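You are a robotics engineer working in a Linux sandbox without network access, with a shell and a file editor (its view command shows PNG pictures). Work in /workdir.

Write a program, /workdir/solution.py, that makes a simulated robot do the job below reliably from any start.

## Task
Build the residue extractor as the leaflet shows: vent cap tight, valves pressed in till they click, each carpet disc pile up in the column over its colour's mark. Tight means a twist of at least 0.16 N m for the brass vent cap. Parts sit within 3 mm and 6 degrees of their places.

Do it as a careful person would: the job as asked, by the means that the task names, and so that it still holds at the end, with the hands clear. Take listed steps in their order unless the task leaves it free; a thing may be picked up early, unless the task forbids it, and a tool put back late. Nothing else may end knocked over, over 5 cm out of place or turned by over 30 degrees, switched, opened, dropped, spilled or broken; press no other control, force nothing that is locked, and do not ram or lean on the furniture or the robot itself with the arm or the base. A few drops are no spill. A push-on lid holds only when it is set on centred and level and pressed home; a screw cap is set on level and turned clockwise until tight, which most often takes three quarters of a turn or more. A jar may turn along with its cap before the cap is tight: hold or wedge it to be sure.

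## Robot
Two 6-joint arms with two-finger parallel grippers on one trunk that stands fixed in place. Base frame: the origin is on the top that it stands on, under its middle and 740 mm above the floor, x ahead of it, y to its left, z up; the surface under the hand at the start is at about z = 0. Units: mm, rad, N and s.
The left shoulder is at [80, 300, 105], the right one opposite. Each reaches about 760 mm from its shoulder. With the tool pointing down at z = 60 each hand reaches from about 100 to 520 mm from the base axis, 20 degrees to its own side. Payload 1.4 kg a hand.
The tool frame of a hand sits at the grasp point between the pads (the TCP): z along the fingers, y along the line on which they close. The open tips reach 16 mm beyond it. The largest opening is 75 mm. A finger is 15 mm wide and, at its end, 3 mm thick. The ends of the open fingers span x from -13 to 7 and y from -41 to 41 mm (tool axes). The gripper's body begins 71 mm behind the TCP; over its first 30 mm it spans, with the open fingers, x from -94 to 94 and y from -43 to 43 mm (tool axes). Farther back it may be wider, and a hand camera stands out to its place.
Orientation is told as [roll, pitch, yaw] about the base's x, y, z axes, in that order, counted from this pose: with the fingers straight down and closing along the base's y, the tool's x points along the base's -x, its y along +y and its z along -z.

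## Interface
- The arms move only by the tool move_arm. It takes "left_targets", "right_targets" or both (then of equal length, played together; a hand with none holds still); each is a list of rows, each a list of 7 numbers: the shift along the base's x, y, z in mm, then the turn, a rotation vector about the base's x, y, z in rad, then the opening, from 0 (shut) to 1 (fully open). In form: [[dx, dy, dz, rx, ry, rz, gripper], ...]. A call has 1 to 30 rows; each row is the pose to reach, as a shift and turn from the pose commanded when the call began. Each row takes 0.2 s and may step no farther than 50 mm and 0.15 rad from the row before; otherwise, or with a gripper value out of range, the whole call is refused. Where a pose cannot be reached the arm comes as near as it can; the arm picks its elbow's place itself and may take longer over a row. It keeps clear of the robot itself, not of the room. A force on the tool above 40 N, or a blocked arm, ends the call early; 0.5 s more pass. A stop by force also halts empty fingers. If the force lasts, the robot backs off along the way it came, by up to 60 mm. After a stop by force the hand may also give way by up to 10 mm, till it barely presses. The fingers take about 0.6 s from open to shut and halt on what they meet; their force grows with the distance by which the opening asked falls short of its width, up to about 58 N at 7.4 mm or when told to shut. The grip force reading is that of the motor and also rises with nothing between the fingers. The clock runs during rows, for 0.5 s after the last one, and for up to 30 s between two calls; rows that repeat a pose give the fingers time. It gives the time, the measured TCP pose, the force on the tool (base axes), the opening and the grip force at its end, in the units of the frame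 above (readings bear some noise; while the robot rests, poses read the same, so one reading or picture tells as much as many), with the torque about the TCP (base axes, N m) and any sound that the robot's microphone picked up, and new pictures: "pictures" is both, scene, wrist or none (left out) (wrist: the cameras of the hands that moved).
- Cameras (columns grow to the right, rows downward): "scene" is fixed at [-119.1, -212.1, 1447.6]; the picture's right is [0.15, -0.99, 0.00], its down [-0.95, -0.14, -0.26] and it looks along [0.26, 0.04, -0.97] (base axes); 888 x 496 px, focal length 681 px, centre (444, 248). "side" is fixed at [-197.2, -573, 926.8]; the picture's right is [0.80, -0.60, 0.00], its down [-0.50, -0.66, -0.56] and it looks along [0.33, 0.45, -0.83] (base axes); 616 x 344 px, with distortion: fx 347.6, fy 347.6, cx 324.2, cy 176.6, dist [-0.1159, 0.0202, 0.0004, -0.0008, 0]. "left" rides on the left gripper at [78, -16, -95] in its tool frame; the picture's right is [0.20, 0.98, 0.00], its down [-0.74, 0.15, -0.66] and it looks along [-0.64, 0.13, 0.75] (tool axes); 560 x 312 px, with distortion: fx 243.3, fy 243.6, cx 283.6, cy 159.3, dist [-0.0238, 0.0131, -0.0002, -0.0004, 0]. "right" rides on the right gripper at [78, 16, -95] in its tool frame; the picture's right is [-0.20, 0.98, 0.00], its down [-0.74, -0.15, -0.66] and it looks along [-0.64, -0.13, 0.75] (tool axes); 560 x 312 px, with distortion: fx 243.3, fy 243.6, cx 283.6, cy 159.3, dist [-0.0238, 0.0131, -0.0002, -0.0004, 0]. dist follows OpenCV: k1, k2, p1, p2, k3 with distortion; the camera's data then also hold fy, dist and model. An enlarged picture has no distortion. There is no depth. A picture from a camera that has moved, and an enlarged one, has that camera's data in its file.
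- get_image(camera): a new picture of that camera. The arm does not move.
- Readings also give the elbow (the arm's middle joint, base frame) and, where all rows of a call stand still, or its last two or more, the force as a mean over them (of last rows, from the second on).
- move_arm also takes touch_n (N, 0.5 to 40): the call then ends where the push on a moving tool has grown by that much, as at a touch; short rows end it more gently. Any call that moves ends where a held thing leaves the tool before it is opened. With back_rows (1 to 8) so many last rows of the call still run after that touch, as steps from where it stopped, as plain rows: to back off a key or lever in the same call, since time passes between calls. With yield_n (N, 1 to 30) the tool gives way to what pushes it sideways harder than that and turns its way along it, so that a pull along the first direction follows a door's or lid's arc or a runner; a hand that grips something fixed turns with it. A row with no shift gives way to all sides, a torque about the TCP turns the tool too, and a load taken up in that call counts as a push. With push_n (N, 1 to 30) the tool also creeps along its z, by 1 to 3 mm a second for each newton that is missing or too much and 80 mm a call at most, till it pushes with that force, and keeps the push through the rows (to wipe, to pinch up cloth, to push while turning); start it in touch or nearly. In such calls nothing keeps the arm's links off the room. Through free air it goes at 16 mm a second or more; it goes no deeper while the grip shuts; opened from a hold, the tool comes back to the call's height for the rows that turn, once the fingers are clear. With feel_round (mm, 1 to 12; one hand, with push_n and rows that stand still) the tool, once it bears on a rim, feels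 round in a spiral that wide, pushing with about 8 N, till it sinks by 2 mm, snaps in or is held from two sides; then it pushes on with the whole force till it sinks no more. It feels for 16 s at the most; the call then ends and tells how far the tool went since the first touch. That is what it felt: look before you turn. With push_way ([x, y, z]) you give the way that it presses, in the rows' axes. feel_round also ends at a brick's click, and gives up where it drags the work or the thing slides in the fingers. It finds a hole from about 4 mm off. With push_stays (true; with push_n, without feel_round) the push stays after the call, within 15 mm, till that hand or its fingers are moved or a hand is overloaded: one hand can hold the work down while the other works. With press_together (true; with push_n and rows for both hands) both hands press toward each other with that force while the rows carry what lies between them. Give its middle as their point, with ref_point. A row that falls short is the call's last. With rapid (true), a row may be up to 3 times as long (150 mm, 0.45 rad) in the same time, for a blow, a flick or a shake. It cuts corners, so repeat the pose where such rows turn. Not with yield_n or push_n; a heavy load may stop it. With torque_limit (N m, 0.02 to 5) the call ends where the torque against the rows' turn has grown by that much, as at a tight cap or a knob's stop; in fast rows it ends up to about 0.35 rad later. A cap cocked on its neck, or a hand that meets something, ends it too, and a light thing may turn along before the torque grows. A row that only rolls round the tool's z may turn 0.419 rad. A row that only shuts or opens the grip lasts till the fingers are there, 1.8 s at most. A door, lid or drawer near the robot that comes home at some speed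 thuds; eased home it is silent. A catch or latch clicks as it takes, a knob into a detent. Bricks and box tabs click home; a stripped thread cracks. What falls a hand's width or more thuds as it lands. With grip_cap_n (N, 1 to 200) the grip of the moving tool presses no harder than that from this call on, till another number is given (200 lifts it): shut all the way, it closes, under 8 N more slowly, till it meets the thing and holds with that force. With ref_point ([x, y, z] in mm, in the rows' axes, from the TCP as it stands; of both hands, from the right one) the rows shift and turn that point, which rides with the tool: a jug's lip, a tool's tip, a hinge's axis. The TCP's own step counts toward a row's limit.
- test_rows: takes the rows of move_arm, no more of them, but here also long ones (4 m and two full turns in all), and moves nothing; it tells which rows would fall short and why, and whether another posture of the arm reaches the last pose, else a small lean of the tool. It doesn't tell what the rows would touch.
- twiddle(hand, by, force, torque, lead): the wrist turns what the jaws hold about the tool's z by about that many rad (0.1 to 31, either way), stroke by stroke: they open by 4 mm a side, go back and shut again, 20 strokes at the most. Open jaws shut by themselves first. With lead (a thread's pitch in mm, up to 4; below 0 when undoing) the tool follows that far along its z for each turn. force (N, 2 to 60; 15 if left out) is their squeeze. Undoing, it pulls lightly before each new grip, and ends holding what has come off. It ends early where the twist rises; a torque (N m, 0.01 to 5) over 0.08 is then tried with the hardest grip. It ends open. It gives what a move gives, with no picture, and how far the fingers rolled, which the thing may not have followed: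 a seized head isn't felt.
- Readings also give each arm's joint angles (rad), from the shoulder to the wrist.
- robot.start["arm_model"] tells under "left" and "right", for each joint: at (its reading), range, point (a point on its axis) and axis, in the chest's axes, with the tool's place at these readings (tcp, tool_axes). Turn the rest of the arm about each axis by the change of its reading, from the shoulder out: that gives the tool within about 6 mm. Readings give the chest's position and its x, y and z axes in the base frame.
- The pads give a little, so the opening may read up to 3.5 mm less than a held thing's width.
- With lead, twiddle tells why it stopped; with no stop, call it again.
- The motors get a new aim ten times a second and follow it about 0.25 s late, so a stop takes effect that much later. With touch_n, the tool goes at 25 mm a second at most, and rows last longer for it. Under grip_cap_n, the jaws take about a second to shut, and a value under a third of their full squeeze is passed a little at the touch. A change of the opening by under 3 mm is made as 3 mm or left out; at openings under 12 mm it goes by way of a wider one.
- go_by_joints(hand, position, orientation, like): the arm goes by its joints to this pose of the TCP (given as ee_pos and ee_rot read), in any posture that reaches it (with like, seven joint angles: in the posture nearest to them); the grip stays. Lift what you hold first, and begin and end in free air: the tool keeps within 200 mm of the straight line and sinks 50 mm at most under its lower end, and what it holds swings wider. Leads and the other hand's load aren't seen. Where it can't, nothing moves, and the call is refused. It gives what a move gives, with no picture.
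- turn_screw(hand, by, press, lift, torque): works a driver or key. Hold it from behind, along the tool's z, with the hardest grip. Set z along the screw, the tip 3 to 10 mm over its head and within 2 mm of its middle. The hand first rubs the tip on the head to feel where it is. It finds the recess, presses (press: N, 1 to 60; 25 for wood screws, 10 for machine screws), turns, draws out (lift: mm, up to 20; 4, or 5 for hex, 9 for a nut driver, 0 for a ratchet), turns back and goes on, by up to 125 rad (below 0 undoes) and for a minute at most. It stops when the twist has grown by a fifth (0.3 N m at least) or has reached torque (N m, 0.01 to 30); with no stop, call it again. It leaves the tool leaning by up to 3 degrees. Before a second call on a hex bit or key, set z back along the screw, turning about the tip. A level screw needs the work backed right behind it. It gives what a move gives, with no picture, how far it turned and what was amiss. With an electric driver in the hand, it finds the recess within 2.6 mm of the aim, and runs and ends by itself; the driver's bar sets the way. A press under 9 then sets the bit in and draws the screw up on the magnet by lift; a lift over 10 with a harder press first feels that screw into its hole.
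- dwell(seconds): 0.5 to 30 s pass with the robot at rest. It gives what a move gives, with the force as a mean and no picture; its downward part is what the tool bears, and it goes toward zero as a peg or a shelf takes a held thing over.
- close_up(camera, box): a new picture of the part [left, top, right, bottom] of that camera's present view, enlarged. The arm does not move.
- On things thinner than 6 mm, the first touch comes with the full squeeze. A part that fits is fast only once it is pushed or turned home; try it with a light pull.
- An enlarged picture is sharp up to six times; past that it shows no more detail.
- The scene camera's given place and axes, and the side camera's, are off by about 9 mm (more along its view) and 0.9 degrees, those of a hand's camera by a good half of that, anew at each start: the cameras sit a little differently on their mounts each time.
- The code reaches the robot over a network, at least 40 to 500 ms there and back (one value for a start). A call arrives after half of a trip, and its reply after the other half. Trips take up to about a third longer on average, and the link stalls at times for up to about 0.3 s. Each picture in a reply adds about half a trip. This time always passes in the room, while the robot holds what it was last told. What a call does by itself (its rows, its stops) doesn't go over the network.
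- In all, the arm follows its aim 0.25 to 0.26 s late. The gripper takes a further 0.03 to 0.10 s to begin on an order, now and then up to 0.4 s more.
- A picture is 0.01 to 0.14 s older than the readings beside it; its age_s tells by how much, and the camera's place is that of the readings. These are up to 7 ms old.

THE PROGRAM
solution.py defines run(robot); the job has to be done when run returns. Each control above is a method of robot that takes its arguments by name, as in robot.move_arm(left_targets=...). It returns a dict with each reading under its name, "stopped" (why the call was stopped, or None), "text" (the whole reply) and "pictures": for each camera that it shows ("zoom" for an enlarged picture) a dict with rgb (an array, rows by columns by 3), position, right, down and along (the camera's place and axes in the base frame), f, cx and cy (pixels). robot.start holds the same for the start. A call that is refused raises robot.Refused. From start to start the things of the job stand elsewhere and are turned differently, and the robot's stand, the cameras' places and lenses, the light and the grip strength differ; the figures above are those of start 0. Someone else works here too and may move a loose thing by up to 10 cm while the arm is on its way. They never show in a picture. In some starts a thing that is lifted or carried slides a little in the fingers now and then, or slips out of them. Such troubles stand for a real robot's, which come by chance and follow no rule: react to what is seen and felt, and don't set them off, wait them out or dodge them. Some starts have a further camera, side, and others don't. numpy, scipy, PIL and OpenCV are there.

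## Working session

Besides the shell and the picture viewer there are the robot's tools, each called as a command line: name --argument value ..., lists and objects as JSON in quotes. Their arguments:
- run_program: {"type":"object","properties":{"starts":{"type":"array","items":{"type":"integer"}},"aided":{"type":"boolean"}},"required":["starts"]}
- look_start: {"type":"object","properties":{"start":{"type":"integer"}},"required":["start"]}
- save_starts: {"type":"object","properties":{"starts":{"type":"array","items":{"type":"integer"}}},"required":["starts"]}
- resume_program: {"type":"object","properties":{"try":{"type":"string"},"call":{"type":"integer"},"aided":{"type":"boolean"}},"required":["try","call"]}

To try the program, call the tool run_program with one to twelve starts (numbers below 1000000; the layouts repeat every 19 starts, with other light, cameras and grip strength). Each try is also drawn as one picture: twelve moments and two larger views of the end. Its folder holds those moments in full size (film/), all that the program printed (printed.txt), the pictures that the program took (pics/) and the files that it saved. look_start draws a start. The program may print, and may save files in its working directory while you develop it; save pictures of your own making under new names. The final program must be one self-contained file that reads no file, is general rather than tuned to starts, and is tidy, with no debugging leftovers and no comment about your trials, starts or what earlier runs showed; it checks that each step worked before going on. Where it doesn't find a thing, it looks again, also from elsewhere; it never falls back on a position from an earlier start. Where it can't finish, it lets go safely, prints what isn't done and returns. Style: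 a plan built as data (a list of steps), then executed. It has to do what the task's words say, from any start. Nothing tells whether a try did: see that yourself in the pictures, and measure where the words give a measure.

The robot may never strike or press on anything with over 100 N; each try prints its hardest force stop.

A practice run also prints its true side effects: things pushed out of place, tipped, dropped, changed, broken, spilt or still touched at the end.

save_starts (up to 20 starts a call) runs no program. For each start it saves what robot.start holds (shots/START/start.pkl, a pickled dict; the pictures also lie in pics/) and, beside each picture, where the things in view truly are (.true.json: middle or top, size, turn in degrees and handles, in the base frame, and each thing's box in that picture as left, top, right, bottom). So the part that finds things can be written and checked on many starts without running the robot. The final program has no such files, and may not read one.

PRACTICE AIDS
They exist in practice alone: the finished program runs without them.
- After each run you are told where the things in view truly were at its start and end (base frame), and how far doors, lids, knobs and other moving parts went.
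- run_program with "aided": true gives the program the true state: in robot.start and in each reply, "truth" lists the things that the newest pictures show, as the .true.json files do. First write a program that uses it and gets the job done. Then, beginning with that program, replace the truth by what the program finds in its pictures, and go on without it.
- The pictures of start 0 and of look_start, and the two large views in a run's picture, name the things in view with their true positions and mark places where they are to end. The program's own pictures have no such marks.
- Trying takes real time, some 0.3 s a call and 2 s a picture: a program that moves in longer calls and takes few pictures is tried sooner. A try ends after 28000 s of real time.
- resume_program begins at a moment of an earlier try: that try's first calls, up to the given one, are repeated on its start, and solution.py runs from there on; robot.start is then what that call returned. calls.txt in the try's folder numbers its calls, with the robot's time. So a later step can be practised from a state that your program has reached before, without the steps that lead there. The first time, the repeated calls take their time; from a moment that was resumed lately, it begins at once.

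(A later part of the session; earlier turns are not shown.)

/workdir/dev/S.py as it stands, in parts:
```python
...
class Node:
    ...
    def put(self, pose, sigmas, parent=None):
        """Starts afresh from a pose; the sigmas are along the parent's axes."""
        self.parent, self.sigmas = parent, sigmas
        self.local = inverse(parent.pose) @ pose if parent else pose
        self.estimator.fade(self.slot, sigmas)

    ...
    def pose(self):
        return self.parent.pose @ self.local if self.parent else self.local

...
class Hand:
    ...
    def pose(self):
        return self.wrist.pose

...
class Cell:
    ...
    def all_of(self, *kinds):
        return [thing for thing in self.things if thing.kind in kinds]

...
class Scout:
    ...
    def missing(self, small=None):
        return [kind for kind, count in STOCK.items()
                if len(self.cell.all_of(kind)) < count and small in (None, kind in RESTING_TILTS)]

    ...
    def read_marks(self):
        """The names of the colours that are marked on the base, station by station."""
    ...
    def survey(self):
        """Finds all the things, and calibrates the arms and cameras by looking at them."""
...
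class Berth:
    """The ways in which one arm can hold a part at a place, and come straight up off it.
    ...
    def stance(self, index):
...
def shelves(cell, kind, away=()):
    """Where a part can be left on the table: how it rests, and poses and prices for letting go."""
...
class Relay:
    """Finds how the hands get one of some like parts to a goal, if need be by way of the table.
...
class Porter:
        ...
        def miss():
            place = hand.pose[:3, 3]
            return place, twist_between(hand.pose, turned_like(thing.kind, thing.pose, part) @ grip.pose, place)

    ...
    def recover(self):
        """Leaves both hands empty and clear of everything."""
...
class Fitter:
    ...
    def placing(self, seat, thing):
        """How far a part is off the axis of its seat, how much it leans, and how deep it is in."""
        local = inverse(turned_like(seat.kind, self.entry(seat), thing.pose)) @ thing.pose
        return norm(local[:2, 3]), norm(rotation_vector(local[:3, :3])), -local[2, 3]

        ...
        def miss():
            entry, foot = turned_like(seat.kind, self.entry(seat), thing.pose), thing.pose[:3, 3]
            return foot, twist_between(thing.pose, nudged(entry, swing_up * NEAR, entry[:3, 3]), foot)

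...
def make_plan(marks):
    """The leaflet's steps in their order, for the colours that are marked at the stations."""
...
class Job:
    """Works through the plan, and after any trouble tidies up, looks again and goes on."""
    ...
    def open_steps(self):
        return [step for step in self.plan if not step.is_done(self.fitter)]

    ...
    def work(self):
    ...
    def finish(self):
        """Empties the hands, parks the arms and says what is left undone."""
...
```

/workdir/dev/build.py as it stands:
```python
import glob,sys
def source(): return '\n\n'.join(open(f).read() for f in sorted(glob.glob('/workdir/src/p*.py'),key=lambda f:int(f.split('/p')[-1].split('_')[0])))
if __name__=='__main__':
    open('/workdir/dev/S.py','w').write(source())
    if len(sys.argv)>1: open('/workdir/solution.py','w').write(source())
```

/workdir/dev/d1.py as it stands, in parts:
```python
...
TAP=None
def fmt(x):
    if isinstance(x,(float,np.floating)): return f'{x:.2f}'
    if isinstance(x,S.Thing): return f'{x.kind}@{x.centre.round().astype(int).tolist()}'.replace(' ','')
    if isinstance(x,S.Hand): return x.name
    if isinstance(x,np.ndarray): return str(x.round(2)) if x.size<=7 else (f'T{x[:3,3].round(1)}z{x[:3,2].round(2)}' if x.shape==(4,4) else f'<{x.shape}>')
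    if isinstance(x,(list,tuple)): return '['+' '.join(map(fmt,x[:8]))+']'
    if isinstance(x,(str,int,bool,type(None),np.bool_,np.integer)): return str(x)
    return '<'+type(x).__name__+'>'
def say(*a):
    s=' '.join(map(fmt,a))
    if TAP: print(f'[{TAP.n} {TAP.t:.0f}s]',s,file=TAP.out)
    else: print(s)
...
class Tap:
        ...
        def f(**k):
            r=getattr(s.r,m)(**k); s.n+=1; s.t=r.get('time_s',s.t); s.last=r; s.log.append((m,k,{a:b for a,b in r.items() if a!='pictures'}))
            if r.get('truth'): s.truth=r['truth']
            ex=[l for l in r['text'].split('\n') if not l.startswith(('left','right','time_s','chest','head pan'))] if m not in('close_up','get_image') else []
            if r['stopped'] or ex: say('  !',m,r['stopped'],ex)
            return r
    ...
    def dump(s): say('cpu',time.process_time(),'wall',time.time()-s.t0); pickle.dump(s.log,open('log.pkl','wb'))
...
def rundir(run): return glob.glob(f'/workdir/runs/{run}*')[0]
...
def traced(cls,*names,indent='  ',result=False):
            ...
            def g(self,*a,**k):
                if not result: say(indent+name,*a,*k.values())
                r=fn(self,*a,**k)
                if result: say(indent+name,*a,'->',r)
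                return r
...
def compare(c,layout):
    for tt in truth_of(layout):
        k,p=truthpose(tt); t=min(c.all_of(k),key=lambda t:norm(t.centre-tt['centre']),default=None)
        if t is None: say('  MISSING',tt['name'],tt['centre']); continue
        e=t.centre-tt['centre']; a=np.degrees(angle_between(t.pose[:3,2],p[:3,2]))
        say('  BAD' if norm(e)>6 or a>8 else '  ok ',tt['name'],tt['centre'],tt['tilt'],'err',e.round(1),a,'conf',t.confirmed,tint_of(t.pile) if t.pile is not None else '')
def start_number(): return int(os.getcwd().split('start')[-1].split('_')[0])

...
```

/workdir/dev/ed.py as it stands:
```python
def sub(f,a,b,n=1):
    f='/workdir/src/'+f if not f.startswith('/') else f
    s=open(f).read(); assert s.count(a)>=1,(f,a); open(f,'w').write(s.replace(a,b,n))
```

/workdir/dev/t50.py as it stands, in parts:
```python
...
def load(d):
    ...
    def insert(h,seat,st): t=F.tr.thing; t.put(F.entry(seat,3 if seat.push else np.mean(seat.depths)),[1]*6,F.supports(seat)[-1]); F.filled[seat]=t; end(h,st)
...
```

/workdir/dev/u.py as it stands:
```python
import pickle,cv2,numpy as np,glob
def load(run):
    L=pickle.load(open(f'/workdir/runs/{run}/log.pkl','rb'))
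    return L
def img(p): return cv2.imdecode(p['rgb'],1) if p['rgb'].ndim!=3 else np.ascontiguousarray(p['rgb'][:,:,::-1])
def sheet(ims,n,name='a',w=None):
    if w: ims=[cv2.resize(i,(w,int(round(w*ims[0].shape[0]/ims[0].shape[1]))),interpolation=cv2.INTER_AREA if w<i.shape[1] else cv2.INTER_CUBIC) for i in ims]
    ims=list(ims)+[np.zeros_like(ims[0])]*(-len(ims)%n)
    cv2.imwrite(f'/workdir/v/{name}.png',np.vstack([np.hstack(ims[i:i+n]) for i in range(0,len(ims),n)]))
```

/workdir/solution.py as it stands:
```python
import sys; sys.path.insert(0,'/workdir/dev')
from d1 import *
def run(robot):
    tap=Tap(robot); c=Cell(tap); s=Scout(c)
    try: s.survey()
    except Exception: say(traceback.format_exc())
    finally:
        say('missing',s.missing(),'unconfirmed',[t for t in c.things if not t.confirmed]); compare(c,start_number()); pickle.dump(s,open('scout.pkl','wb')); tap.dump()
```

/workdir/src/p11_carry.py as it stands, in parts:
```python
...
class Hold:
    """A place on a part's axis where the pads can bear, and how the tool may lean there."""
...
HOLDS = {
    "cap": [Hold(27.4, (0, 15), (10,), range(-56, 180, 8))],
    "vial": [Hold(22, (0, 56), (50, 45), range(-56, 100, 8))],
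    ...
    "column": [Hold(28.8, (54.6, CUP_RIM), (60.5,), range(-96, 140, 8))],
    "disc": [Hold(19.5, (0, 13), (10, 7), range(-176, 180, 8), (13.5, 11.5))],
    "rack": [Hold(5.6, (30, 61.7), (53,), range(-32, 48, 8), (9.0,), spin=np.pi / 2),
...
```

```bash
cd /workdir/dev; cat > t51.py <<'E'
from t50 import *
s=load(rundir('017_start193')); c=s.cell
t=[t for t in c.all_of('disc') if t.pose[2,2]<0][0]; print(fmt(t),t.pose[:3,2],[fmt(x) for x in c.things if norm(x.centre-t.centre)<90])
R=Relay(c,[t],None); G=R.grips
def sg(g): return round(math.degrees(math.atan2(-g.pose[0,2],-g.pose[2,2])))
b=R.takes[1][0]; print([(sg(g),g.height,round(b.costs[i],1),round(b.stance(i).cost,1)) for i,g in enumerate(G) if b.costs[i]<99])
best=np.full(len(G),np.inf); tk=best.copy()
for rests,poses,prices in shelves(c,'disc'):
    if abs(rests[0][2,2])<.5: best=np.minimum(best,Berth(R.spaces[1],G,poses,prices).costs); tk=np.minimum(tk,Berth(R.spaces[1],G,rests).costs)
print(sorted({sg(g) for i,g in enumerate(G) if best[i]<99})); print(sorted({sg(g) for i,g in enumerate(G) if tk[i]<99})); print(sorted({(g.height,sg(g)) for g in G}))
E
python t51.py
```

```text
disc@[410,-442,6] [ 0.  0. -1.] ['disc@[410,-442,6]']
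[(176, 7, np.float64(0.0), np.float64(0.0)), (176, 7, np.float64(0.0), np.float64(0.0)), (168, 7, np.float64(0.0), np.float64(0.0)), (160, 7, np.float64(0.0), np.float64(0.0)), (152, 7, np.float64(0.0), np.float64(0.1)), (-152, 7, np.float64(0.1), inf), (-160, 7, np.float64(0.1), inf), (-168, 7, np.float64(0.1), np.float64(1.9)), (-176, 7, np.float64(0.0), np.float64(1.8)), (-176, 7, np.float64(0.0), np.float64(1.5))]
[-144, -136, -128, -120, -112, -104, -96, -88, -80, -72, -64, -56, -48, -40, 32, 40, 48, 56, 64, 72, 80, 88, 96, 104, 112, 120, 128, 136]
[-136, -128, -120, -112, -104, -96, -88, -80, -72, -64, -56, -48, 48, 56, 64, 72, 80, 88, 96, 104, 112, 120, 128]
[(7, -176), (7, -168), (7, -160), (7, -152), (7, -144), (7, -136), (7, -128), (7, -120), (7, -112), (7, -104), (7, -96), (7, -88), (7, -80), (7, -72), (7, -64), (7, -56), (7, -48), (7, -40), (7, -32), (7, -24), (7, -16), (7, -8), (7, 0), (7, 8), (7, 16), (7, 24), (7, 32), (7, 40), (7, 48), (7, 56), (7, 64), (7, 72), (7, 80), (7, 88), (7, 96), (7, 104), (7, 112), (7, 120), (7, 128), (7, 136), (7, 144), (7, 152), (7, 160), (7, 168), (7, 176), (10, -176), (10, -168), (10, -160), (10, -152), (10, -144), (10, -136), (10, -128), (10, -120), (10, -112), (10, -104), (10, -96), (10, -88), (10, -80), (10, -72), (10, -64), (10, -56), (10, -48), (10, -40), (10, -32), (10, -24), (10, -16), (10, -8), (10, 0), (10, 8), (10, 16), (10, 24), (10, 32), (10, 40), (10, 48), (10, 56), (10, 64), (10, 72), (10, 80), (10, 88), (10, 96), (10, 104), (10, 112), (10, 120), (10, 128), (10, 136), (10, 144), (10, 152), (10, 160), (10, 168), (10, 176)]
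```

```bash
cd /workdir/dev; python - <<'E'
from ed import sub
sub('p11_carry.py','''    "disc": [Hold(19.5, (0, 13), (10, 7), range(-176, 180, 8), (13.5, 11.5))],''','''    "disc": [Hold(19.5, (0, 13), (10, 7), range(-144, 150, 8), (13.5, 11.5)),
             Hold(20.9, (0, 13), (4.5, 2.5), range(112, 250, 8), (13.5, 11.5))],''')
sub('p11_carry.py','''    "cap": [Hold(27.4, (0, 15), (10,), range(-56, 180, 8))],''','''    "cap": [Hold(27.4, (0, 15), (10,), range(-144, 150, 8)), Hold(27.4, (0, 15), (5,), range(112, 250, 8))],''')
E
python build.py; time python t50.py 017_ | cut -c1-420
```

```text
017_start190 L0 trips 19 cpu 6 capR40:0.0+0.0 stroke26 [R0:0.0] racR24:0.0+0.1 viaR16:0.0+0.1 viaL24:0.0+0.1 viaR24:0.0+0.2 viaR16:0.0+0.2 lidR8:0.1+0.1 valL80:0.0+0.2 [R16:0.0] valL72:0.1+0.3 [R16:0.0] valL~112:0.1+0.0 valL72:0.0+0.3 [R16:0.0] 
   !!set valve 4 on its port: no valve was found []
 [R8:0.3] colR32:0.1+0.0 colR32:0.0+0.1 colR56:0.0+0.2 colL40:0.0+0.4 disR24:0.0+1.8 disR24:0.2+1.8 disR24:0.0+1.8 disR24:0.0+1.9
017_start191 L1 trips 20 cpu 9 capL32:0.4+0.0 stroke26 [R0:0.0] racR32:0.2+0.3 viaL16:0.0+0.1 viaR16:0.0+0.2 viaR24:0.0+0.2 viaR8:0.0+0.3 lidR8:0.1+0.1 valL72:0.2+0.0 [L16:0.1] valR72:0.2+0.0 [R16:0.0] valL56:0.4+0.1 [R16:0.0] valL96:1.1+0.5 [R16:0.0] colL32:0.1+0.0 colR32:0.0+0.0 colR56:0.0+0.2 colL56:0.1+2.4 disR24:0.0+1.9 disR24:0.1+1.8 disR~24:1.0+0.1 disR24:0.0+1.8 disR24:0.0+1.8
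017_start192 L2 trips 23 cpu 27 capR16:0.2+0.0 stroke26 [R0:0.0] racR16:0.0+0.0 viaR16:0.0+0.2 viaR0:0.1+0.6 viaR16:0.0+0.7 viaR8:1.8+0.6 lidR0:0.0+0.2 valR80:0.0+1.0 [R8:0.3] valR56:1.3+0.5 [R8:0.3] valR72:2.0+0.8 [R16:0.0] valL~72:0.0+0.0 valR72:0.1+0.1 [R16:0.1] colR32:0.0+0.0 colL64:0.0+0.6 colL~64:0.0+0.0 colL72:0.0+1.4 colL~64:0.0+0.0 colR~80:0.1+0.0 colR40:1.4+1.7 disR24:0.0+1.9 disR32:0.6+2.1 disR24:0.0+1.9 d
017_start193 L3 trips 20 cpu 23 capL48:0.0+0.0 stroke26 [R0:0.0] racR16:0.0+0.0 viaR16:0.0+0.1 viaR16:0.0+0.2 viaR24:0.0+0.2 viaR16:0.0+0.2 lidR8:0.1+0.1 valL64:0.1+0.0 [R16:0.0] valR64:0.0+0.4 [R16:0.0] valL96:0.4+0.4 [R16:0.0] valL72:0.1+0.7 [R8:0.4] colR32:0.0+0.0 colL48:0.0+0.1 colR32:0.0+0.1 colR48:0.0+0.2 disR~136:0.7+1.8 disL96:0.0+2.5 disR32:0.1+2.6 disR32:0.1+2.6 disR32:0.5+3.1
017_start194 L4 trips 26 cpu 34 capR16:0.1+0.0 stroke26 [R0:0.0] racR16:0.0+0.0 viaR16:0.0+0.2 viaR0:0.0+0.6 viaR8:0.0+0.6 viaR~8:2.6+0.1 viaR16:0.0+0.2 lidR8:0.1+0.3 valL88:0.0+0.0 [R8:0.3] valR48:0.1+0.3 [R8:0.3] valR72:0.0+0.8 [R8:0.3] valR72:0.0+0.4 [R16:0.1] colR32:0.0+0.0 colL64:0.0+0.6 colL72:0.1+1.4 colL~88:0.1+0.0 colL~72:0.0+0.0 colL~72:0.0+0.0 colR~72:0.0+0.0 colR~72:0.0+0.1 colR72:0.1+2.1 disR24:0.0+1.9 d
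017_start197 L7 trips 21 cpu 12 capR48:0.0+0.0 stroke26 [R0:0.0] racL24:0.0+0.1 viaR24:0.0+0.1 viaL24:0.0+0.2 viaR24:0.0+0.2 viaL24:0.0+0.1 lidL40:0.0+0.1 valL64:0.1+0.0 [L16:0.0] valL64:0.2+0.2 [L16:0.1] valL72:0.2+0.3 [R16:0.1] valL~96:0.6+0.0 valR80:0.0+0.0 [R16:0.0] colL32:0.0+0.0 colL~56:0.0+0.2 colR96:0.0+0.0 colL~48:0.5+0.0 colR72:0.0+0.3 
   !!put column 4 into its valve: no way was found to bring a column to its place ['column@[155,352,34]']
 disL40:0.1+2.3 disR24:0.0+1.9 disR24:0.0+1.9 disR24:0.1+1.8
017_start199 L9 trips 19 cpu 6 capR16:0.0+0.0 stroke26 [R0:0.0] racR24:0.0+0.1 viaR16:0.0+0.1 viaL24:0.1+0.1 viaR24:0.0+0.2 viaR16:0.0+0.2 lidR8:0.1+0.1 valL72:0.3+0.0 [R16:0.0] valL48:0.1+0.4 [R16:0.0] valL80:0.2+0.3 [R16:0.0] valL56:1.6+0.1 [R8:0.4] colR32:0.0+0.0 colR32:0.1+0.1 colR32:0.0+0.1 colL40:0.0+0.3 disR24:0.2+1.8 disR24:0.1+1.8 disR24:0.1+1.8 disR24:0.0+1.9
017_start200 L10 trips 21 cpu 28 capL~136:0.0+1.4 capR~96:0.1+0.6 capL72:0.1+0.1 stroke26 [R0:0.0] racR16:0.0+0.0 viaR16:0.0+0.2 viaR16:0.0+0.3 viaR24:0.0+0.5 colL~64:0.1+0.0 colL~64:0.0+0.0 
   !!put vial 4 into the rack: no way was found to bring a vial to its place ['vial@[124,-131,11]']
 lidR8:0.1+0.1 valL80:0.0+0.0 [R16:0.0] valL56:0.1+0.5 [R16:0.1] valR64:2.5+0.8 [R16:0.1] 
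   !!set valve 4 on its port: no valve was found []
 [R8:0.3] colL40:0.0+0.0 colL48:0.0+0.1 colL56:0.1+0.3 colL56:0.1+1.8 
   !!put the blue disc into its column: no way was found to bring a disc to its place ['disc@[256,-437,6]']
 disR24:0.0+1.9 disR~0:0.0+0.1 disR48:0.5+2.3 disR24:0.0+1.9
017_start201 L11 trips 22 cpu 18 capR16:0.5+0.2 stroke26 [R0:0.0] racR16:0.0+0.0 viaR16:0.0+0.2 viaR8:0.0+0.6 viaR8:0.0+0.5 viaR~56:0.9+0.0 viaR32:0.0+0.3 lidR8:0.1+0.3 valL104:0.1+0.3 [R8:0.3] valR72:0.4+0.3 [R8:0.3] valL~112:0.1+0.0 valL64:0.1+0.2 [R16:0.1] disR~0:0.0+0.0 
   !!set valve 4 on its port: no way was found to bring a valve to its place ['valve@[154,-374,10]']
 [R8:0.3] colR40:0.0+0.0 colL64:0.1+0.6 colR56:0.0+1.0 colR40:0.0+1.7 disR24:0.1+1.9 disR24:0.1+1.9 disR24:0.0+1.9 disR~8:0.0+0.0 disR24:0.0+1.9
/workdir/runs/017_start204      ~~~~~~~~~~^^^^^^^^^^^^^^^^^^^
  File "/workdir/dev/S.py", line 2355, in entry
    return self.supports(seat)[-1].pose @ frame(np.subtract(seat.entry, UP * depth))
           ~~~~~~~~~~~~~^^^^^^
  File "/workdir/dev/S.py", line 2352, in supports
    return self.supports(seat.on) + [self.filled[seat.on]] if seat.on else self.cell.all_of("base")
                                     ~~~~~~~~~~~^^^^^^^^^
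KeyError: Seat(kind='column', on=Seat(kind='valve', on=Seat(kind='lid', on=None, entry=(0, 0, 86.7), let_go=9.0, depths=(5, 10), push=0.0, pile=None), entry=(60, 0, 41.0), let_go=3, depths=(1, 14), push=6, pile=None), entry=(0, 0, 34.0), let_go=13, depths=(10.5, 15.5), push=0.0, pile=None)

017_start207 L17 trips 17 cpu 18 capR~136:0.1+1.4 capR72:0.1+0.1 stroke18 [R24:0.0] racR24:0.0+0.0 viaR16:0.0+0.2 viaR24:0.0+0.2 viaR32:0.1+0.6 
   !!put vial 4 into the rack: no way was found to bring a vial to its place ['vial@[759,-435,28]']
 
   !!put the lid on: no way was found to bring a lid to its place ['lid@[637,-201,21]']
 valR80:0.2+0.0 [R16:0.0] valR80:0.4+0.1 [R16:0.1] valR56:0.0+0.4 [R16:0.1] 
   !!set valve 4 on its port: no way was found to bring a valve to its place ['valve@[37,-127,10]']
 [R16:0.1] colL56:0.1+0.0 colR48:0.0+0.4 colR56:0.0+0.5 colR~80:0.0+0.0 colR72:0.1+2.2 disR40:0.2+2.3 disR24:0.0+1.8 disR24:0.1+1.9 
   !!put the green disc into its column: no way was found to bring a disc to its place ['disc@[731,-336,15]']

017_start208 L18 trips 22 cpu 13 capL~144:0.2+1.2 capL72:0.2+0.1 stroke26 [R0:0.0] racR16:0.0+0.0 viaR16:0.0+0.1 viaR16:0.0+0.2 viaR24:0.0+0.2 viaR16:0.0+0.2 lidR8:0.1+0.1 valL72:0.1+0.0 [R16:0.0] valL96:0.5+0.6 [R16:0.0] valL64:0.8+0.6 [R16:0.0] valR~128:0.7+0.0 valR72:0.0+0.1 [R16:0.1] colL32:0.0+0.0 colR48:0.0+0.2 colL~64:0.0+0.1 colR64:0.3+0.3 colL40:0.6+0.4 disR24:0.0+1.8 disR24:0.0+1.8 disR24:0.6+1.8 disR24:0.0
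real	2m16.934s
user	4m11.706s
sys	0m0.413s
```

```bash
cd /workdir/dev; cat > d2.py <<'E'
from d1 import *
import d1
traced(S.Scout,'recheck','complete','doubt'); traced(S.Scout,'read_marks',result=True)
traced(S.Porter,'set_down','set_aside','back_off','write_off','recover')
traced(S.Fitter,'insert','line_up','clearing_trip'); traced(S.Fitter,'enter','verify','stroke','watchers',result=True)
def wrap(cls,name):
    def deco(g):
        fn=getattr(cls,name); setattr(cls,name,functools.wraps(fn)(lambda *a,**k:g(fn,*a,**k)))
    return deco
def deg(v): return np.degrees(v).round(1)
@wrap(S.Porter,'pick')
def _(fn,self,t):
    say('  PICK',t.hand,t.thing,'final' if t.final else 'to '+fmt(t.put.part),'lean',round(math.degrees(t.grip.lean)),'h',t.grip.height,'cost',t.take.cost,t.put.cost); return fn(self,t)
@wrap(S.Porter,'pinch')
def _(fn,self,h,t,g,sq):
    try: return fn(self,h,t,g,sq)
    finally: say('    pinch',h.opening,'of',g.width,'F',d1.TAP.last.get(h.name+'_finger_force'))
@wrap(S.Hand,'steer')
def _(fn,self,miss,scales,*a):
    e=miss()[1]; n=d1.TAP.n; r=fn(self,miss,scales,*a); f=miss()[1]; say('    steer',e[:3].round(1),deg(e[3:]),'->',f[:3].round(1),'in',d1.TAP.n-n); return r
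@wrap(S.Fitter,'look_at')
def _(fn,self,names,seat,t,*a):
    r=fn(self,names,seat,t,*a); a_,l,d=self.placing(seat,t); say('    placing',t.kind,'aside',a_,'lean',math.degrees(l),'depth',d,'seen',[x.kind for x in r]); return r
@wrap(S.Fitter,'bear_down')
def _(fn,self,h,t,forces):
    p=h.pose; r=fn(self,h,t,forces); say('    pushed',(h.pose-p)[:3,3],self.cell.sounds); return r
@wrap(S.Job,'advance')
def _(fn,self):
    T=d1.TAP; os.makedirs('cp',exist_ok=True)
    if self.plan:
        pickle.dump(self,open(f'cp/{T.n:04d}.pkl','wb'))
        if not hasattr(T,'cmp'): T.cmp=1; say('missing',self.scout.missing()); compare(self.cell,start_number())
        say('=====',next((s.title for s in self.open_steps()),'END'),'cpu',time.process_time())
        if STOP(self): return False
    try:
        if not self.plan:
            if not self.tidy: self.fitter.porter.recover(); self.tidy=True
            self.scout.survey(); self.plan=make_plan(self.scout.read_marks()); return True
        return fn(self)
    except Trouble as e: say('  TROUBLE',str(e)); raise
STOP=lambda job:False
def go(robot,resume=None,finish=True):
    tap=Tap(robot)
    try:
        if resume: job=pickle.load(open(resume,'rb')); job.cell.robot=tap; tap.cmp=1
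        else: job=Job(tap)
        try: job.work()
        finally:
            if finish: job.finish()
    except Exception: say(traceback.format_exc()); print(traceback.format_exc()[-300:])
    finally: tap.dump()
E
cat > ../solution.py <<'E'
import sys; sys.path.insert(0,'/workdir/dev')
import d2
d2.STOP=lambda job:True
def run(robot): d2.go(robot,finish=False)
E
rm -rf ../runs/01[1256]_*/pics ../runs/016_*/snap
```

```text
(no output)
```

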